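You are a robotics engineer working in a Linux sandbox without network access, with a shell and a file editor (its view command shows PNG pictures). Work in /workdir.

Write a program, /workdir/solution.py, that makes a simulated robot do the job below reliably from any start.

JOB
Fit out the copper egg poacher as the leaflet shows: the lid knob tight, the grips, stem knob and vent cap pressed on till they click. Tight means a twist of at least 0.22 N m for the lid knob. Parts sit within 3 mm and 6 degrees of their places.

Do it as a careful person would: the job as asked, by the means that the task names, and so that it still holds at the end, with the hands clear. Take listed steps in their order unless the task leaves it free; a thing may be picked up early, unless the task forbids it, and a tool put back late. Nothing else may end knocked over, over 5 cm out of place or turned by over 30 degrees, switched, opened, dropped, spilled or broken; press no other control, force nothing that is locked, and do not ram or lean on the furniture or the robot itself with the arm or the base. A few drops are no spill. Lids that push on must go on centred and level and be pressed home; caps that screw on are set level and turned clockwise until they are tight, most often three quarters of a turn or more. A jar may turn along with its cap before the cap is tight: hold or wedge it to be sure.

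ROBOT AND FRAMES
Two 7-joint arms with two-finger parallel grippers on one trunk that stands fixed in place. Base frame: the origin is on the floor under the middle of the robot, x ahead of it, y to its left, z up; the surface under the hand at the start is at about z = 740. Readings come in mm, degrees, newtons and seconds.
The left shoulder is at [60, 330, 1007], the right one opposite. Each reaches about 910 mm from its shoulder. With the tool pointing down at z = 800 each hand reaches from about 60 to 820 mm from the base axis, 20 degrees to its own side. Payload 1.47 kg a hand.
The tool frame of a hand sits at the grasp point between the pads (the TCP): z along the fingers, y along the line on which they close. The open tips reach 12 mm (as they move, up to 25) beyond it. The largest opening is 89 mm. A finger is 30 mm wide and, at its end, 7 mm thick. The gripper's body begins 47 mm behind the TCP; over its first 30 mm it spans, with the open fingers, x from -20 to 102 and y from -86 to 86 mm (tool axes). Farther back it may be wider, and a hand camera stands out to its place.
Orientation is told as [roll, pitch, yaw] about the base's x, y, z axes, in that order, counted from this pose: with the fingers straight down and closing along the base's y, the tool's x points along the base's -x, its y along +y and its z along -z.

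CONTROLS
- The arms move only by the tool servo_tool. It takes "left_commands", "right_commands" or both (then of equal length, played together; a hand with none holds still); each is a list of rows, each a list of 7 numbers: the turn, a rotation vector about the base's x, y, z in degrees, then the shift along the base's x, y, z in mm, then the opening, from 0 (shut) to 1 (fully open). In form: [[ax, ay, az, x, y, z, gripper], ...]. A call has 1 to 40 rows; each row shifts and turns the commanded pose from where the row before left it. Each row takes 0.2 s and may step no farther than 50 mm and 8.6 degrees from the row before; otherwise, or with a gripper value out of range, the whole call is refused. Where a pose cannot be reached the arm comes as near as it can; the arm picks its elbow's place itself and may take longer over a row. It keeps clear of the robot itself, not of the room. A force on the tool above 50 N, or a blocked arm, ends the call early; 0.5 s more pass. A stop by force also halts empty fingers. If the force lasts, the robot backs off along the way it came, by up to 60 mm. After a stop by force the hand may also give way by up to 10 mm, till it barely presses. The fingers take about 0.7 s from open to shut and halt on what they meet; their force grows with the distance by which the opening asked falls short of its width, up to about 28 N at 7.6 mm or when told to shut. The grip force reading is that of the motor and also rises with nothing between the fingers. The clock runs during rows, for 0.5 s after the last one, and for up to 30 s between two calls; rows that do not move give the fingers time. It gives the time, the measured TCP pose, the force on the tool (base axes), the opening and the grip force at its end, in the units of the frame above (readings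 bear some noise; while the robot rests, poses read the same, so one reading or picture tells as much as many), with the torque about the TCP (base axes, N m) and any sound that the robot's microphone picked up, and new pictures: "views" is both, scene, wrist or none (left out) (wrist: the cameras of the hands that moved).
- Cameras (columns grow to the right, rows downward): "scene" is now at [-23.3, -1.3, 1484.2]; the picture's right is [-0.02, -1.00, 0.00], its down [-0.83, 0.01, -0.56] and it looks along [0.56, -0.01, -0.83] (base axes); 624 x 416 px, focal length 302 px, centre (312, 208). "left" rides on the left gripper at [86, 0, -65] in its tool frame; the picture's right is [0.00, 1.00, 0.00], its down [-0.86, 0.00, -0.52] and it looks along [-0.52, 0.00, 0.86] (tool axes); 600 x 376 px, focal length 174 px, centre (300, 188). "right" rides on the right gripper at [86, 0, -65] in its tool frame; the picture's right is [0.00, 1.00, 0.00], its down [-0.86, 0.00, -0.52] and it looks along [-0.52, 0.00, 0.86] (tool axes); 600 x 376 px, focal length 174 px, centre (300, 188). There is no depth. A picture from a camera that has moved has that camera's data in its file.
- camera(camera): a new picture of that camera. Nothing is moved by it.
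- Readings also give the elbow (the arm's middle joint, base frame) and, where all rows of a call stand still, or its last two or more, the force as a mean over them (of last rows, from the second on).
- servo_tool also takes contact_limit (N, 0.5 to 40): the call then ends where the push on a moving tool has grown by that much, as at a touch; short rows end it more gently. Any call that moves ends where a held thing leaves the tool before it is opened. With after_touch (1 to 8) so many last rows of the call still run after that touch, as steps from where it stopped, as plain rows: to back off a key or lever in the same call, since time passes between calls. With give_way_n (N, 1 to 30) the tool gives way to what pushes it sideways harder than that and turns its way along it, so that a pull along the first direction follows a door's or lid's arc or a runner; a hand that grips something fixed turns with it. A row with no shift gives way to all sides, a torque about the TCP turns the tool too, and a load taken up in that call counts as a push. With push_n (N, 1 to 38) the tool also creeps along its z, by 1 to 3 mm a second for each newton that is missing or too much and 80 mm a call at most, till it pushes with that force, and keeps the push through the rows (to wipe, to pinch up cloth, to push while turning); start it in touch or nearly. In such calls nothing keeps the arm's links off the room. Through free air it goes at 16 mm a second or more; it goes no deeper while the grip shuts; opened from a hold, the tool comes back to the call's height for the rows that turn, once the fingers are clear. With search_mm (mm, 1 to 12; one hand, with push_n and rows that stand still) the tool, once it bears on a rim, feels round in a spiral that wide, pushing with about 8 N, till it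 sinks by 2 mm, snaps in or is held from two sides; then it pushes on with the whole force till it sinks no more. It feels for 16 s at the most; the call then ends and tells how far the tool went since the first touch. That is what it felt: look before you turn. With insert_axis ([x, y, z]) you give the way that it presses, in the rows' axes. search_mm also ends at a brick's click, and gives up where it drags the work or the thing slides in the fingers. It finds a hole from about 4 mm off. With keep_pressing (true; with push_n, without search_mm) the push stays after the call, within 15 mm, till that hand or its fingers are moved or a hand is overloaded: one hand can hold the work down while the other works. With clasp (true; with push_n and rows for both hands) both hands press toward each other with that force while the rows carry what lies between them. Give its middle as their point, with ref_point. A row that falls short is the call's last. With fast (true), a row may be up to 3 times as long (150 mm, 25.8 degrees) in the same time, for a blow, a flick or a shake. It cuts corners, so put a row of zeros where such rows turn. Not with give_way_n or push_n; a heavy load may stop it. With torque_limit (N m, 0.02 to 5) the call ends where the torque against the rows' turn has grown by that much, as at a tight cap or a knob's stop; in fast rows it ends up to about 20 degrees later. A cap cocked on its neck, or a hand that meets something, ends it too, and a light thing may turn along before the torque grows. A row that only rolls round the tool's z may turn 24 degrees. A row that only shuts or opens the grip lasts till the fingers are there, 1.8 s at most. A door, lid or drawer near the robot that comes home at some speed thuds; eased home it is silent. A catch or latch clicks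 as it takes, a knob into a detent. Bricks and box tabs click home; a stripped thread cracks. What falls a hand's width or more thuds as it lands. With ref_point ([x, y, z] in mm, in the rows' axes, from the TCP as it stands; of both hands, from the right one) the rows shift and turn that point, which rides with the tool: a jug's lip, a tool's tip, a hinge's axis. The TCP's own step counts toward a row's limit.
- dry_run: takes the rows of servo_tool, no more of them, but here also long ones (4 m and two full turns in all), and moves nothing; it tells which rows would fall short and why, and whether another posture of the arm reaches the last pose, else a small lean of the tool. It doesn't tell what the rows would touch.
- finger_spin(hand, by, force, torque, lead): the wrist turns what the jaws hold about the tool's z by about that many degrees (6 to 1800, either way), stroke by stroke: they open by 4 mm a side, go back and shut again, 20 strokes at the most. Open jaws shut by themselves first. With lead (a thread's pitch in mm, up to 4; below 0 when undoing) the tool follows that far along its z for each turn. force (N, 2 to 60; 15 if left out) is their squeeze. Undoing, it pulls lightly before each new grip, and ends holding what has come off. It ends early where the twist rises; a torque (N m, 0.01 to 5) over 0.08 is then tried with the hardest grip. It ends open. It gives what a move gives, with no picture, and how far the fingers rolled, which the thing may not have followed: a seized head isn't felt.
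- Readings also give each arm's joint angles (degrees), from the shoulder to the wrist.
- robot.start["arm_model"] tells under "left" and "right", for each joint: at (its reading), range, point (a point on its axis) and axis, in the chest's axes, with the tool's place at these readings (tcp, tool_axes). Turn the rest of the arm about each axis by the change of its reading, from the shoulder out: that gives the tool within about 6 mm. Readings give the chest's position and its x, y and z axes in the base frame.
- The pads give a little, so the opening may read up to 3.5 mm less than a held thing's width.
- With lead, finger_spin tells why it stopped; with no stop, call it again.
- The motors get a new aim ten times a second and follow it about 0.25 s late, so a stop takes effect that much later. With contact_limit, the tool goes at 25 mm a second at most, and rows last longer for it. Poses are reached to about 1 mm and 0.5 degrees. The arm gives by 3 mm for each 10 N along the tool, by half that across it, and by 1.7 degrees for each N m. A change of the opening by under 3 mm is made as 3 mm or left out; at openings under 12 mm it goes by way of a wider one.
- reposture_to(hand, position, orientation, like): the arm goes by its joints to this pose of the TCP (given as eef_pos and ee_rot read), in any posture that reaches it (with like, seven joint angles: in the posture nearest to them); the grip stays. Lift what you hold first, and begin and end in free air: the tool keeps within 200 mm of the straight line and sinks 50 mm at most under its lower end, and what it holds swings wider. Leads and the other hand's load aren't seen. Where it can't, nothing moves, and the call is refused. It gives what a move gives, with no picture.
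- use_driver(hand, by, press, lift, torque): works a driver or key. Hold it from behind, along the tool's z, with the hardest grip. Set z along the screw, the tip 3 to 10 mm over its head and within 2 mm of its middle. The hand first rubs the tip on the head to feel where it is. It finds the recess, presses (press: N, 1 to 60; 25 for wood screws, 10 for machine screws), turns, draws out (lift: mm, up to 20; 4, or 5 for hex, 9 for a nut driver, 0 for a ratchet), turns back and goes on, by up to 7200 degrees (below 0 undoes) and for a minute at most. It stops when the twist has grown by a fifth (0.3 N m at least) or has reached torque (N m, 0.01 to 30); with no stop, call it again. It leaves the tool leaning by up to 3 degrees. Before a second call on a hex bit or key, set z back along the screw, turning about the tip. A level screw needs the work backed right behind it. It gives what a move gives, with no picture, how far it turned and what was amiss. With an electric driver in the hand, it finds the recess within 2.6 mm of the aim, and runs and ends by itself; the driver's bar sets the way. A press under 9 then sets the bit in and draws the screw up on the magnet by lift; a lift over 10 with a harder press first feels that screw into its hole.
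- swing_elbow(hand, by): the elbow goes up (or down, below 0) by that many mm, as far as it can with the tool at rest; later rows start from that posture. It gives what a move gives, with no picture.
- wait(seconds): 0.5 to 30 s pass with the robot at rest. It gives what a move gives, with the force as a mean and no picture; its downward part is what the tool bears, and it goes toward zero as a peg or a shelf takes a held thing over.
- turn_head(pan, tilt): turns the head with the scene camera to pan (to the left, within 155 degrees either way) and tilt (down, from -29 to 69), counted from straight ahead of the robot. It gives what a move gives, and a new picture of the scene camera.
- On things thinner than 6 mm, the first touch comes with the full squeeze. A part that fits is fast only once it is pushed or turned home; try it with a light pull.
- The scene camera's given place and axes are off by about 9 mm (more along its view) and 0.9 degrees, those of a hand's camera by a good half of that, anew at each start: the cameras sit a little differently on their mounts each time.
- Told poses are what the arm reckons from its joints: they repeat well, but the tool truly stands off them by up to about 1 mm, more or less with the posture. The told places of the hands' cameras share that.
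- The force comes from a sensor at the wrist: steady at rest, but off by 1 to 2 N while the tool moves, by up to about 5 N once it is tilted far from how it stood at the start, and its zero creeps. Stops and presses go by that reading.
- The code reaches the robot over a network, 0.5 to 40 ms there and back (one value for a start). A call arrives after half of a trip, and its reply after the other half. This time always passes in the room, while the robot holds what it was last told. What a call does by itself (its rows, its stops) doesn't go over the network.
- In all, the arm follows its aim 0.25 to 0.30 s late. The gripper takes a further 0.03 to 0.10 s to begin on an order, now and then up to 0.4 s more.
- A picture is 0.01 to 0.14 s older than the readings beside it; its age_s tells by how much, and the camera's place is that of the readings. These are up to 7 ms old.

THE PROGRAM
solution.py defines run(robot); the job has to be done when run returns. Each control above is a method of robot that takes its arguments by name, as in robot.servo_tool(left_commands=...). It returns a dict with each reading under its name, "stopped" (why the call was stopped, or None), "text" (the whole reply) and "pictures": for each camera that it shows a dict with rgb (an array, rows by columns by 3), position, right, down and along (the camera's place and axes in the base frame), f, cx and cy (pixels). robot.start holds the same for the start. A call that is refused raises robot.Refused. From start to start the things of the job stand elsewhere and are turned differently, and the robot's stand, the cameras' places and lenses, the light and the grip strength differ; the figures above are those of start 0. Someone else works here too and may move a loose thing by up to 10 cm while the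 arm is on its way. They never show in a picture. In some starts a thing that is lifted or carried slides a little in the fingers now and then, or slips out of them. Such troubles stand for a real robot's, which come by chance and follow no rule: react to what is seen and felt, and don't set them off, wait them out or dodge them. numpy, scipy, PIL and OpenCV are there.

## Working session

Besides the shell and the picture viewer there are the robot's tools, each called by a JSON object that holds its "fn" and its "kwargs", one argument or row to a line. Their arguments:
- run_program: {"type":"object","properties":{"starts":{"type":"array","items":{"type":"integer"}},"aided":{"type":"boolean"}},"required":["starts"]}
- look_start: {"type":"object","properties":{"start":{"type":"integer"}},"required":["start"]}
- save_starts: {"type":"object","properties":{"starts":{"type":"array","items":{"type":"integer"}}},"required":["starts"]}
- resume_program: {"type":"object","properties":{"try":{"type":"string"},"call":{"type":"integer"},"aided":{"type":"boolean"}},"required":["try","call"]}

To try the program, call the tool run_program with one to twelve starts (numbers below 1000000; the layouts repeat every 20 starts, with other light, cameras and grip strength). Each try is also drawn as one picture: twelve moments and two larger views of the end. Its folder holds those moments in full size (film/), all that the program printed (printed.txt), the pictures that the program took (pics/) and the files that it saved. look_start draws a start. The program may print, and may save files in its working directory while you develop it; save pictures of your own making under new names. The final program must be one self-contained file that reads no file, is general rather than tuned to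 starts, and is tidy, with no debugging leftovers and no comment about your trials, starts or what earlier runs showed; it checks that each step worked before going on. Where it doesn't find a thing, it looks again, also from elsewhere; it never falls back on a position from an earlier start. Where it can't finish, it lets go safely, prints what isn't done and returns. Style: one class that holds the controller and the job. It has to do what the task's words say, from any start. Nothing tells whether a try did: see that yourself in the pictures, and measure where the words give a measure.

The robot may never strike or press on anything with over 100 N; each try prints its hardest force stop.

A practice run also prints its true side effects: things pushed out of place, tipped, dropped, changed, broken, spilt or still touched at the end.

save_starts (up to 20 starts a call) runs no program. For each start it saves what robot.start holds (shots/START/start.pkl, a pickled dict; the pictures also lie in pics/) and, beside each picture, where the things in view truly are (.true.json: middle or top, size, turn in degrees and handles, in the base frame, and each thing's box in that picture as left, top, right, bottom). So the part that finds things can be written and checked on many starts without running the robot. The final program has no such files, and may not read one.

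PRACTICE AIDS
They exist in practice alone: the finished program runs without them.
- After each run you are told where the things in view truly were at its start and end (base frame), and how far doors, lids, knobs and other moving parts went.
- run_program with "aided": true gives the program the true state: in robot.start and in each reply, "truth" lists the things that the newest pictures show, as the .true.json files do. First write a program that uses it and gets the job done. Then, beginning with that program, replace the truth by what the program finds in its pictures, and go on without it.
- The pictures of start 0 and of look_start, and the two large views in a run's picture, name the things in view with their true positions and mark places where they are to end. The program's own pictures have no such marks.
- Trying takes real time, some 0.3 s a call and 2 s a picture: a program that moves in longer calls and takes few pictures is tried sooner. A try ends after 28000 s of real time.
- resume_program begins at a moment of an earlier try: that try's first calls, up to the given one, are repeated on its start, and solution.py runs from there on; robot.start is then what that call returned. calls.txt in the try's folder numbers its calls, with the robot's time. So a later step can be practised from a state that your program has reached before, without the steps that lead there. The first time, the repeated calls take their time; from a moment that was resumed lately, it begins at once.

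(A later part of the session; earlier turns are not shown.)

```bash
cd /workdir; wc -l src/*.py; cat src/00_head.py src/10_motion.py
```

```text
   324 src/00_head.py
   312 src/10_motion.py
   208 src/20_vision.py
   294 src/30_survey.py
   215 src/35_hunt.py
   235 src/40_plan.py
   390 src/50_work.py
  1978 total
"""Fits out the copper egg poacher as its leaflet shows.

Lengths are in mm and angles in degrees, in the robot's base frame.  A thing's
pose is (x, y, z of its underside, yaw); that of a part that doesn't stand on
the table goes on with its tilt, as a rotation vector about x and y.
"""
import contextlib
import itertools
import math
from types import SimpleNamespace as Record

import cv2
import numpy as np
from scipy.ndimage import gaussian_filter1d, map_coordinates
from scipy.spatial.transform import Rotation

SIDES = {"left": 1, "right": -1}
TABLE = 740.0
FULL_OPEN = 88.8
UP = np.array([0.0, 0.0, 1.0])
FINGERS_DOWN = np.diag([-1.0, 1.0, -1.0])
PLUMB = (0.0, 0.0)


def wrap(angle, period=360.0):
    return (angle + period / 2) % period - period / 2


def heading(angle):
    return np.array([math.cos(math.radians(angle)), math.sin(math.radians(angle)), 0.0])


def bearing(vector):
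    return math.degrees(math.atan2(vector[1], vector[0]))


def apart(a, b):
    return math.hypot(a[0] - b[0], a[1] - b[1])


def tool_axes(yaw, lean=PLUMB):
    """The axes of a hand that leans: by a pitch about the line on which it closes, and by a slope of that line."""
    return Rotation.from_euler("yxz", [*lean, yaw], degrees=True).as_matrix() @ FINGERS_DOWN


def attitude(pose):
    """A thing's axes, as columns."""
    c, s, _ = heading(pose[3])
    turn = np.array([[c, -s, 0], [s, c, 0], [0, 0, 1]])
    return turn if len(pose) == 4 else cv2.Rodrigues(np.radians([pose[4], pose[5], 0.0]))[0] @ turn


def tilted_pose(place, axes):
    """The pose of a thing at a place, with these axes."""
    tilt = math.degrees(math.acos(np.clip(axes[2, 2], -1, 1))) * heading(bearing(axes[:, 2]) + 90)[:2]
    return np.r_[place, bearing(attitude([0, 0, 0, 0, *tilt]).T @ axes[:, 0]), tilt]


def tilt_of(pose):
    return np.linalg.norm(pose[4:])


def placed(points, pose):
    """Points of a thing's own frame in the base frame."""
    return np.asarray(points, float) @ attitude(pose).T + pose[:3]


def within(frame, local):
    """A pose that is given in a thing's own frame, in the base frame."""
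    return np.r_[placed(local[:3], frame), frame[3] + local[3]]


def relative(frame, pose):
    return within([0, 0, 0, -frame[3]], pose - [*frame[:3], 0])


def without(things, *others):
    return [thing for thing in things if not any(thing is other for other in others)]


def loose_thing(what, pose):
    return Record(kind=what, pose=pose, base=None, shuns=None, sightings=[], shapes=what.body + what.marks)


def loss_of(what, near=None):
    """A part to be looked for near a place, or near a pose that also tells how it may lie."""
    return Record(kind=what, near=near, axis=UP if near is None or len(near) < 6 else attitude(near)[:, 2])


def standing(thing):
    return len(thing.pose) == 4


def raised(pose):
    return pose[2] > TABLE + 5


def posts_of(thing):
    """Upright cylinders (x, y, top, radius) that cover a thing, however it lies."""
    posts, axis = thing.kind.posts, attitude(thing.pose)[:, 2]
    middles, halves, radii = placed(posts[:, :3] * [1, 1, 0.5], thing.pose), posts[:, 2] / 2, posts[:, 3]
    slant = math.hypot(*axis[:2])
    return np.c_[middles[:, :2], middles[:, 2] + halves * abs(axis[2]) + radii * slant, radii + halves * slant]


def gaps_to(posts, points):
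    """How far each point is from each upright cylinder."""
    offset = points[..., None, :] - posts[:, :3]
    return np.maximum(np.hypot(offset[..., 0], offset[..., 1]) - posts[:, 3], offset[..., 2])


def middle_of(thing):
    return placed(thing.kind.spot[0] * UP, thing.pose)


def top_of(thing):
    return np.r_[thing.pose[:2], posts_of(thing)[:, 2].max()]


def fingertip(opening):
    """How far the fingertips reach beyond the TCP: the linkage swings them forward as it shuts."""
    return math.sqrt(55 ** 2 - (opening / 2 - 9) ** 2) - 30


def hand_outline(opening, spacing=30.0):
    """Points on the outside of a hand, in its tool frame."""
    def span(low, high):
        return np.linspace(low, high, math.ceil((high - low) / spacing) + 1)

    finger = [(0, 0), (0, 7), (7, 7), (15, 7), (16, 13), (23, 13), (30, 13), (38, 21), (47, 31), (56, 41), (75, 41)]
    fingers = [(x, side * (opening / 2 + out), fingertip(opening) - back)
               for side in (-1, 1) for back, out in finger for x in span(-16, 16)]
    return np.vstack([fingers, box(span(-20, 102), span(-46, 46), [-47]), box((-42, 30, 106), (-50, 0, 50), (-80, -130)),
                      rings((50, -190), (50, -260), count=8)])


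def held_as(grasp, tcp):
    """How a part sits in the fingers that shut on it there, in the tool's frame; leeway is how far it could slide."""
    thing, tool, posts = grasp.thing, tool_axes(grasp.yaw, grasp.lean), grasp.thing.kind.posts
    offset, axes = (thing.pose[:3] - tcp) @ tool * [1, 0, 1], tool.T @ attitude(thing.pose)
    hull = np.vstack([rings((radius, 0), (radius, top), at=(x, y), count=24) for x, y, top, radius in posts])
    hull = offset + hull @ axes.T
    return Record(thing=thing, grasp=grasp, width=grasp.width, offset=offset, axes=axes, clicked=False, engaged=False,
                  outline=hull, leeway=np.clip(fingertip(grasp.width) - hull[:, 2].min(), 7, 20),
                  discs=np.c_[offset + posts[:, :3] * [1, 1, 0] @ axes.T, posts[:, 3]])


@contextlib.contextmanager
def shunning(grasp):
    """Leaves a part to the other hand if this one fails to get to it."""
    grasp.thing.shuns = grasp.hand
    yield
    grasp.thing.shuns = None


def righting(up):
    """The pitch that best rights a part whose axis points this way in the hand, and the tilt that is left."""
    if abs(up[1]) > 0.2:
        return 0.0, 150.0
    needed = math.degrees(math.atan2(up[0], -up[2]))
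    pitch = float(np.clip(needed, -34, 60))
    return pitch, abs(needed - pitch)


def ramp(values, zero, one):
    return np.clip((values - zero) / (one - zero), 0.0, 1.0)


def best_change(misfits, damping, scale, swell=0.5):
    """The change of some values that brings most misfits (in pixels) near zero, and the misfits then.

    Blur makes all edges look a little farther out or in, which is allowed for up to swell.
    """
    now = misfits(np.zeros(len(damping)))
    slopes = np.array([misfits(step) - now for step in 0.01 * np.eye(len(damping))]).T / 0.01
    left, bias = now, 0.0
    for width in scale * np.array([8, 4, 3, 2, 1.5, 1, 1, 1, 1, 1]):
        weights = 1 / (1 + (left / width) ** 2)
        weighted = slopes.T * weights
        change = np.linalg.solve(weighted @ slopes + np.diag(np.square(damping)), -weighted @ (now - bias))
        bias = np.clip(np.average(now + slopes @ change, weights=weights), -swell, swell)
        left = now + slopes @ change - bias
    return change, left


def rings(*circles, at=(0.0, 0.0), count=72):
    """Points on level circles, each given by its radius and height."""
    a = np.linspace(0, 2 * math.pi, count, endpoint=False)
    return np.vstack([np.c_[at[0] + r * np.cos(a), at[1] + r * np.sin(a), np.full(count, z)] for r, z in circles])


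def rounded(radius, top, bevel):
    """The circles of a cylinder's rounded upper edge."""
    return [(radius - bevel * (1 - math.cos(a)), top - bevel * (1 - math.sin(a))) for a in np.radians([0, 30, 60, 90])]


def box(xs, ys, zs):
    return np.array([(x, y, z) for x in xs for y in ys for z in zs], float)


def outline(colour, points, hole=False):
    """A convex piece of a thing whose edge shows in a picture where that colour ends."""
    return Record(colour=colour, points=points, hole=hole)


def kind(name, colour, spot, posts, body=(), marks=(), signs=(), solid=None, bores=(), period=0, count=1):
    """What a sort of thing looks like.

    spot: a height, and the radii of a ring of its colour and of a ring around it.
    posts: upright cylinders (x, y, top, radius) that cover it.
    body, marks: its outlines that don't, and that do, show how it is turned.
    signs: a colour, points where it should be strong and points where it should be weak.
    solid: its outlines from all sides, where those above only hold from above.
    bores: the holes (x, y) in its underside, where nothing else tells that from its top.
    """
    solid = solid or [*body, *marks]
    return Record(name=name, colour=colour, spot=spot, posts=np.array(posts, float), body=list(body),
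                  marks=list(marks), signs=signs, solid=solid, bores=bores, period=period, count=count,
                  points=np.vstack([shape.points for shape in solid]))


LUG, LUG_TOP, VENT = 112.0, 54.0, 42.0
PAN_BORE, PAN_FLOOR = 84.0, 4.0
HOLES = [48.2 * heading(a) for a in (45, 135, 225, 315)]
GRIP_SHAPE = np.vstack([rings((3, 0.3), (4.9, 4.5), *rounded(4.9, 12.3, 1.8), at=(x, y), count=12)
                        for x in (-8.8, 8.8) for y in (-22.8, 22.8)])
TAB_EDGES = np.array([np.linspace((25, y, 28), (25, y, 41), 8) for y in (-7, 7)]
                     + [np.linspace((23.5, y, 41.7), (26.5, y, 41.7), 8) for y in (-7, 7)]
                     + [np.linspace((x, -7, 41.7), (x, 7, 41.7), 8) for x in (23.5, 26.5)])
LEAFLET = Record(width=420.0, top=262.0, depth=195.0, lean=math.radians(30), margin=5.0)
SHEET = np.array([(z * math.tan(LEAFLET.lean), side * LEAFLET.width / 2, z)
                  for side, z in ((-1, 0), (1, 0), (1, LEAFLET.top), (-1, LEAFLET.top))])

PAN = kind("pan", "grey", (66, 0, 86, 98, 107),
           [(0, 0, 66, 93)] + [(x, y, 69, 19) for x in (-LUG, LUG) for y in (-15, 15)],
           body=[outline("grey", rings((91.45, 66), (91.45, 64.6)))],
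           marks=[outline("grey", box((86.3 * s, 121.9 * s), (-23.6, 23.6), (53, 53.7))) for s in (-1, 1)],
           signs=("grey", box((-118, -108, 108, 118), range(-21, 22, 6), [54]),
                  box((-112, 112), (-36, -28, 28, 36), [54])), period=180)
GRIP = kind("side grip", "black", (12, 0, 12, 35, 42), [(0, y, 15, 18) for y in (-14, 0, 14)],
            marks=[outline("black", GRIP_SHAPE)],
            signs=("black", box((-10, 0, 10), (-25, -19, 19, 25), [10]), box((-20, 20), (-20, -10, 10, 20), [10])),
            bores=[(0, -15), (0, 15)], period=180, count=2)
RACK = kind("rack", "grey", (2, 0, 80, 88, 98), [(0, 0, 2, 84), (0, 0, 24, 7)],
            body=[outline("grey", rings((83.6, 1), (83.6, 2)))],
            marks=[outline("grey", rings((24.6, 1), at=hole, count=48), hole=True) for hole in HOLES],
            signs=("grey", np.vstack([rings((28, 2), at=hole, count=12) for hole in HOLES]),
                   np.vstack([rings((21, 2), at=hole, count=12) for hole in HOLES])), period=90)
STEM_KNOB = kind("stem knob", "blue", (9, 0, 8, 15, 21), [(0, 0, 14, 10)],
                 body=[outline("blue", rings((10, 0), *rounded(10, 14, 3)))], bores=[(0, 0)])
CUP = kind("egg cup", "grey", (24, 0, 26, 33, 40), [(0, 0, 26, 28), (25, 0, 42, 8)],
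           body=[outline("grey", rings((28.1, 24.8), (28.1, 25.6)))],
           marks=[outline("light", box((23.5, 26.5), (-7, 7), [42]))],
           signs=("light", box([25], range(-6, 7, 2), [42]), box([25], range(-6, 7, 2), (27, 30))),
           solid=[outline("cream", rings((28.1, 24), (28.1, 25.6))), outline("cream", rings((18.2, 0.5), (23.6, 24))),
                  outline(None, rings((21.7, 25.6))), outline(None, box((23.5, 26.5), (-7, 7), (25.6, 41.5)))],
           period=360, count=4)
LID = kind("lid", "copper", (12, 15, 75, 97, 106),
           [(0, 0, 10, 92), (0, 0, 18, 75), (0, 0, 24, 50), (0, 0, 44, 7), (VENT, 0, 31, 4)],
           body=[outline("grey", rings((91.5, 8.1))), outline("copper", rings((82.4, 8.8)))],
           marks=[outline("steel", rings((3, 22), (3, 30.5), at=(VENT, 0), count=24))],
           signs=("steel", rings((1.5, 30), (1, 26), at=(VENT, 0), count=6), rings((9, 24), at=(VENT, 0), count=12)),
           period=360)
COLLAR = kind("collar", "yellow", (8, 10, 19, 26, 32), [(0, 0, 9, 21)],
              body=[outline("yellow", rings((20.8, 0), (20.8, 8.5)))])
LID_KNOB = kind("lid knob", "black", (20, 0, 15, 25, 32), [(0, 0, 26, 17)],
                body=[outline("black", rings((11.5, 0), (16.9, 14.2), *rounded(16.9, 25.3, 2.7)))],
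                solid=[outline("black", rings((10, 9), (16.9, 14.2), *rounded(16.9, 25.3, 2.7))),
                       outline("black", rings((11.5, 0), (9.5, 9)))])
VENT_CAP = kind("vent cap", "red", (9, 0, 6, 13, 19), [(0, 0, 14, 8)],
                body=[outline("red", rings((7.4, 0), *rounded(7.4, 13.7, 2.7)))], bores=[(0, 0)])
KINDS = (PAN, LID, RACK, CUP, GRIP, LID_KNOB, COLLAR, STEM_KNOB, VENT_CAP)


def hold(width, tips, turn=None, out=0.0):
    """The way to hold a part while it is fitted.

    tips: the height of the fingertips on it.
    turn: of the hand against the part, or None for any.
    out: how far along the part's x the fingers are from its middle.
    """
    return Record(width=width, turn=turn, point=np.array([out, 0.0, tips]))


def pinch(width, height, span, across=None, out=0.0):
    """A place where a part can be pinched however it lies.

    span: how far the faces that the fingers meet reach up and down from that height.
    across: the axis of the part along which the fingers shut, or None for any square to its z.
    """
    return Record(width=width, span=span, across=across, point=np.array([out, 0.0, height]))


def step(what, base, places, held, pinches, entry, rest, fixing=None, seated=None):
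    """A step of the leaflet.

    places: where the parts go, in the frame of the base that takes them.
    entry, rest: how far above its place a part first can touch anything, and where a light push leaves it.
    seated: its outlines that show once it is in place.
    """
    return Record(kind=what, base=base, places=np.array(places, float), hold=held, pinches=pinches, entry=entry,
                  rest=rest, fixing=fixing, seated=seated or what.body + what.marks)


STEPS = (
    step(GRIP, PAN, [(LUG, 0, LUG_TOP, 0), (-LUG, 0, LUG_TOP, 0)], hold(56.2, 2, turn=0),
         [pinch(56.2, 6.5, 5, across=1), pinch(28, 6.5, 5, across=0)], 9, 0.8, "press"),
    step(RACK, PAN, [(0, 0, 42, 0)], hold(12.9, 4), [pinch(12.9, 8.5, 6)], 26, 0,
         seated=[outline(None, rings((24.6, 2), at=hole, count=48)) for hole in HOLES]),
    step(STEM_KNOB, RACK, [(0, 0, 16, 0)], hold(19.5, 2.3), [pinch(19.5, 6.8, 4.5)], 9, 1.1, "press"),
    step(CUP, RACK, [(*hole[:2], -21.4, bearing(hole)) for hole in HOLES], hold(14, 29, turn=0, out=18),
         [pinch(55.5, 25.2, 0), pinch(14, 35, 6, across=1, out=25)], 48, 0,
         seated=[outline(None, rings((28.1, 25.6))), outline(None, rings((21.7, 25.6)), hole=True)]),
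    step(LID, PAN, [(0, 0, 60, 0), (0, 0, 60, 180)], hold(14, 25), [pinch(14, 30.5, 5)], 14, 0,
         seated=LID.body[1:] + LID.marks),
    step(COLLAR, LID, [(0, 0, 23.8, 0)], hold(41.7, 2), [pinch(41.7, 6.5, 2)], 21, 0),
< truncated lines 326-394 >
...], []
        for axis, point, cross, angle in zip(arm.axis, arm.point, arm.cross, np.radians(joints - arm.at)):
            points.append(turn @ point + shift)
            axes.append(turn @ axis)
            bend = np.eye(3) + math.sin(angle) * cross + (1 - math.cos(angle)) * cross @ cross
            shift = shift + turn @ (point - bend @ point)
            turn = turn @ bend
        return turn @ arm.tcp + shift, turn @ arm.tool, np.array(points), np.array(axes)

    def posture(self, hand, place, yaw, lean=PLUMB, roll_limit=162.0):
        """Joint angles for a pose with the elbow straight up, or None if it isn't well within reach."""
        arm, side, goal = self.arms[hand], SIDES[hand], tool_axes(yaw, lean)
        azimuth = bearing(place - arm.point[0])
        joints = np.array([-side * azimuth, 0, 0, 130, 0, 45, wrap(side * (yaw - azimuth) - 180)])
        moving = [0, 1, 3, 4, 5, 6]
        for _ in range(25):
            tcp, tool, points, axes = self.forward(hand, joints)
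            error = np.r_[place - tcp, 150 * np.cross(tool.T, goal.T).sum(0)]
            if np.abs(error).max() < 0.03:
                joints[6] = wrap(joints[6])
                allowed = np.all((joints >= arm.range[:, 0]) & (joints <= arm.range[:, 1]))
                easy = 38 <= joints[3] <= 177 and joints[5] > 12 and abs(joints[6]) <= roll_limit
                return joints if allowed and easy else None
            jacobian = np.radians(np.vstack([np.cross(axes, tcp - points).T, 300 * axes.T]))[:, moving]
            change = np.linalg.solve(jacobian.T @ jacobian + 1e-3 * np.eye(6), jacobian.T @ error)
            joints[moving] += change * min(1.0, 25 / np.abs(change).max())
        return None

    # ----------------------------------------------------------------- clearance

    def links(self, hand, joints):
        """Spheres (x, y, z, radius) that cover an arm from its foot to its hand."""
        tcp, tool, points, _ = self.forward(hand, joints)
        foot = np.r_[points[0][:2], TABLE]
        chain = [(foot, points[0], 70), (points[0], points[3], 75), (points[3], points[5], 60),
                 (points[6], tcp + tool @ [25, 0, -50], 90)]
        return np.array([np.r_[a + share * (b - a), radius]
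                         for a, b, radius in chain for share in np.linspace(0, 1, 6)])

    def posts(self, skip=()):
        """Upright cylinders (x, y, top, radius) that cover the things on the table, and what may be one."""
        return np.vstack([[0, 0, 0, 0], *map(posts_of, without(self.things, *skip)), *self.suspects])

    def room(self, points, skip=()):
        """How far each point is from the leaflet and from the things on the table."""
        pans = without(self.fitted(PAN), *skip)
        gaps = gaps_to(self.posts([*skip, *pans]), points).min(-1)
        for pan in pans:
            outside, inward = gaps_to(posts_of(pan), points), points - pan.pose[:3]
            hollow = np.minimum(PAN_BORE - np.hypot(inward[..., 0], inward[..., 1]), inward[..., 2] - PAN_FLOOR)
            gaps = np.minimum(gaps, np.minimum(np.maximum(outside[..., 0], hollow), outside[..., 1:].min(-1)))
        if self.leaflet is not None:
            offset = points - self.leaflet[:3]
            behind, across = offset @ heading(self.leaflet[3]), offset @ heading(self.leaflet[3] + 90)
            before = offset[..., 2] * math.sin(LEAFLET.lean) - behind * math.cos(LEAFLET.lean)
            outside = [np.abs(across) - LEAFLET.width / 2, offset[..., 2] - LEAFLET.top, before, behind - LEAFLET.depth]
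            gaps = np.minimum(gaps, np.max(outside, 0) - LEAFLET.margin)
        return gaps

    def clearance(self, hand, joints, opening=None, skip=(), load=None):
        """The least gap between an arm, with what it holds or is to hold, and everything else.

        With an opening it tells of a planned pose, for which the other arm will be parked.
        """
        tcp, tool, _, _ = self.forward(hand, joints)
        points = hand_outline(self.width(hand) if opening is None else opening)
        load = load or self.held[hand]
        if load is not None:
            points, skip = np.vstack([points, load.outline]), (*skip, load.thing)
        points = tcp + points @ tool.T
        own = self.links(hand, joints)
        other = next(self.links(name, self.joints(name) if opening is None else self.parking[name])
                     for name in SIDES if name != hand)
        spheres = np.vstack([own[:6], other])
        to_arms = np.linalg.norm(points[:, None] - spheres[:, :3], axis=2) - spheres[:, 3]
        between = np.linalg.norm(own[6:18, None, :3] - other[:, :3], axis=2) - own[6:18, 3:] - other[:, 3]
        forearm = self.room(own[12:18, :3], skip) - own[12:18, 3]
        return min(self.room(points, skip).min(), to_arms.min(), between.min(), forearm.min())

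    # -------------------------------------------------------------------- motion

    def note(self, hand, reply, aim=None):
        """Takes in the reply to a move, and whether the hand still has what it held."""
        self.now = reply
        self.aim[hand] = self.tcp(hand) if aim is None or reply["stopped"] else aim
        load = self.held[hand]
        if load is not None:
            load.clicked |= any(line.startswith("heard") and ("snap" in line or "click" in line)
                                for line in reply["text"].splitlines())
            if not load.clicked and (self.width(hand) < 3 or "left the tool" in (reply["stopped"] or "")):
                self.lose(hand)
            if not load.clicked and self.width(hand) < load.width - 4:
                load.width = self.width(hand)
                raise RuntimeError(f"the {load.thing.kind.name} slid in the {hand} hand")
        return reply["stopped"]

    def lose(self, hand):
        load, self.held[hand] = self.held[hand], None
        self.forget(load.thing, self.tcp(hand))
        self.set_opening(hand, load.grasp.width + 12)
        self.servo(hand, 40 * UP)
        raise RuntimeError(f"the {load.thing.kind.name} slipped out of the {hand} hand")

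    def play(self, hand, moves, **options):
        """Plays rows of a turn and a shift; tells why the hand stopped, if it did."""
        grip = min(1.0, self.opening[hand] / FULL_OPEN)
        reply = self.robot.servo_tool(**{hand + "_commands": [move + [grip] for move in moves.tolist()]}, **options)
        return self.note(hand, reply, None if "push_n" in options else self.aim[hand] + moves[:, 3:].sum(0))

    def servo(self, hand, shift=(0, 0, 0), turn=0.0, stride=15.0, pace=8.0, rest=0, **options):
        """Shifts a hand and turns it about the vertical in even rows, which some rows at rest may follow."""
        count = min(40 - rest, max(1, math.ceil(np.linalg.norm(shift) / stride), math.ceil(abs(turn) / pace)))
        return self.play(hand, np.array([np.r_[0, 0, turn, shift] / count] * count + [np.zeros(6)] * rest), **options)

    def feel_to(self, hand, place):
        """Goes slowly to a place, and stops at the first light touch."""
        shift = place - self.aim[hand]
        return self.servo(hand, shift, stride=max(1.0, np.linalg.norm(shift) / 24), contact_limit=3.5)

    def set_opening(self, hand, opening):
        if opening != self.opening[hand]:
            self.opening[hand] = opening
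            self.servo(hand)

    def swing(self, hand, joints):
        """Goes to a posture by the joints."""
        tcp, tool, _, _ = self.forward(hand, joints)
        orientation = Rotation.from_matrix(tool @ FINGERS_DOWN).as_euler("xyz", degrees=True)
        reply = self.robot.reposture_to(hand=hand, position=tcp.tolist(), orientation=orientation.tolist(),
                                        like=joints.tolist())
        if self.note(hand, reply, tcp):
            raise RuntimeError(f"the {hand} arm was stopped: {reply['stopped']}")

    def way_is_clear(self, hand, stations):
        """Whether the arm keeps its distance all along a chain of postures."""
        first, last = (self.clearance(hand, stations[i]) for i in (0, -1))
        start, goal = (self.forward(hand, stations[i])[0] for i in (0, -1))
        for a, b in zip(stations, stations[1:]):
            length = np.linalg.norm(self.forward(hand, a)[0] - self.forward(hand, b)[0])
            for share in np.linspace(0, 1, 3 + int(length / 25 + abs(a[6] - b[6]) / 15))[1:]:
                joints = a + share * (b - a)
                tcp = self.forward(hand, joints)[0]
                needed = min(18.0, first - 2 + apart(tcp, start) / 4, last - 2 + apart(tcp, goal) / 4)
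                if self.clearance(hand, joints) < needed or tcp[2] < min(start[2], goal[2]) - 10:
                    return False
        return True

    def travel(self, hand, place, yaw, lean=PLUMB):
        """Goes through free air to a pose, by the lowest way that is clear."""
        goal = self.posture(hand, place, yaw, lean, roll_limit=172)
        if goal is None:
            raise RuntimeError(f"the {hand} hand can't reach {np.round(place)}")
        here, start, shoulder = self.tcp(hand), self.joints(hand), self.arms[hand].point[0]

        def station(over, height, like, reach):
            """The posture at a height over a point, drawn within the arm's reach."""
            azimuth = bearing(over - shoulder)
            spot = shoulder + np.clip(apart(over, shoulder), 230, reach) * heading(azimuth)
            joints = self.posture(hand, np.r_[spot[:2], height], azimuth + 180)
            return None if joints is None else np.r_[joints[:6], like[6]]

        def routes():
            yield []
            for height in (820, 850, 880, 910, 940, 980, 1080):
                for reach in (720, 660, 560, 430):
                    rise = station(here, max(height, here[2]), start, reach)
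                    fall = station(place, max(height, place[2]), goal, reach)
                    yield from ([rise], [fall], [rise, fall])

        for route in routes():
            if all(joints is not None for joints in route) and self.way_is_clear(hand, [start, *route, goal]):
                for joints in route:
                    if np.abs(joints - self.joints(hand)).max() > 1 and np.abs(joints - goal).max() > 1:
                        self.swing(hand, joints)
                self.swing(hand, goal)
                return
        raise RuntimeError(f"there is no clear way for the {hand} hand")

    def skim(self, load, path):
        """The lowest heights at which a hand and its load pass safely over everything along a path of stances."""
        shape = np.vstack([np.pad(np.vstack([hand_outline(load.width), load.outline]), ((0, 0), (0, 1))), load.discs])
        posts, heights = self.posts([load.thing]), []
        for stance in path:
            points = shape[:, :3] @ tool_axes(stance[3], stance[4:]).T
            gaps = np.linalg.norm(points[:, None, :2] + stance[:2] - posts[:, :2], axis=2) - shape[:, 3:] - posts[:, 3]
            tops = np.where(gaps < 20, posts[:, 2], TABLE).max(1)
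            heights.append((tops - points[:, 2]).max() + load.leeway + 5)
        heights[-1] = max(heights[-1], path[-1, 2])
        along = np.r_[0, np.cumsum(np.linalg.norm(np.diff(path, axis=0) * [1, 1, 0, 1, 1, 1], axis=1))]
        return (np.array(heights) - np.maximum(np.abs(along - along[:, None]) - 15, 0)).max(1)

    def can_follow(self, hand, load, path):
        """Whether an arm can take a load along a path of stances, without a leap of its joints or a touch."""
        before = None
        for stance in path:
            joints = self.posture(hand, stance[:3], stance[3], stance[4:], roll_limit=173)
            if (joints is None or before is not None and np.abs(joints - before).max() > 25
                    or self.clearance(hand, joints, load.width, load=load) <= 6):
                return False
            before = joints
        return True

    def sweep(self, hand, load, start, end):
        """Rows that take a load from one stance to over another and keep it low, or None if no such way is clear."""
        first, last = (self.posture(hand, each[:3], each[3], each[4:], roll_limit=173) for each in (start, end))
        if first is None or last is None:
            return None
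        shoulder, shares = self.arms[hand].point[0], np.linspace(0, 1, 31)
        azimuth = bearing(start[:3] - shoulder)
        arc = wrap(bearing(end[:3] - shoulder) - azimuth)
        yaw = start[3] + arc + SIDES[hand] * (last[6] - first[6])
        end = np.r_[end[:3], yaw + wrap(end[3] - yaw), end[4:]]
        radii, ways = np.linspace(apart(start, shoulder), apart(end, shoulder), len(shares)), []
        for bend in (0, 50, -50, 100, 170):
            path = np.linspace(start, end, len(shares))
            bent = np.clip(radii - bend * np.sin(math.pi * shares), min(NEAREST, *radii), max(FARTHEST, *radii))
            path[:, :2] = shoulder[:2] + bent[:, None] * [heading(azimuth + share * arc)[:2] for share in shares]
            path[:, 2] = self.skim(load, path)
            steps = np.diff(path, axis=0)
            rows = np.maximum(np.linalg.norm(steps[:, :3], axis=1) / 40, np.abs(steps[:, 3:]).sum(1) / 8)
            ways.append((rows @ (path[1:, 2] - start[2] + 20), path, np.r_[0, np.cumsum(rows + 1e-6)]))
        for _, path, clock in sorted(ways, key=lambda way: way[0]):
            if self.can_follow(hand, load, path[1:-1]):
                ticks = np.linspace(0, clock[-1], math.ceil(clock[-1]) + 1)
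                rise = np.linspace(start, path[0], math.ceil(abs(start[2] - path[0, 2]) / 40) + 1)
                stances = np.vstack([rise, np.transpose([np.interp(ticks, clock, part) for part in path.T])])
                turns = Rotation.from_euler("yxz", stances[:, [4, 5, 3]], degrees=True)
                return np.c_[(turns[1:] * turns[:-1].inv()).as_rotvec(degrees=True), np.diff(stances[:, :3], axis=0)]
        return None

    def carry(self, hand, place, yaw, lean=PLUMB):
        """Takes a part to a pose in one low sweep; failing that, it lifts it clear and goes by the joints."""
        load, start = self.held[hand], self.stance(hand)
        moves = self.sweep(hand, load, start, np.r_[place, yaw, lean])
        if moves is None:
            self.servo(hand, (self.skim(load, start[None])[0] + 15 - start[2]) * UP, stride=8)
            self.travel(hand, place, yaw, lean)
            return
        for first in range(0, len(moves), 40):
            if self.play(hand, moves[first:first + 40]):
                raise RuntimeError(f"the {hand} arm was stopped: {self.now['stopped']}")
        self.servo(hand, place - self.aim[hand], stride=4, contact_limit=4)

    def park(self, hand):
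        """Takes an arm out of the way of the other one and of the head camera."""
        place = self.forward(hand, self.parking[hand])[0]
        if np.linalg.norm(self.tcp(hand) - place) > 20:
            self.travel(hand, place, 120 * SIDES[hand])

    def make_way_for(self, hand):
        self.park("left" if hand == "right" else "right")
```

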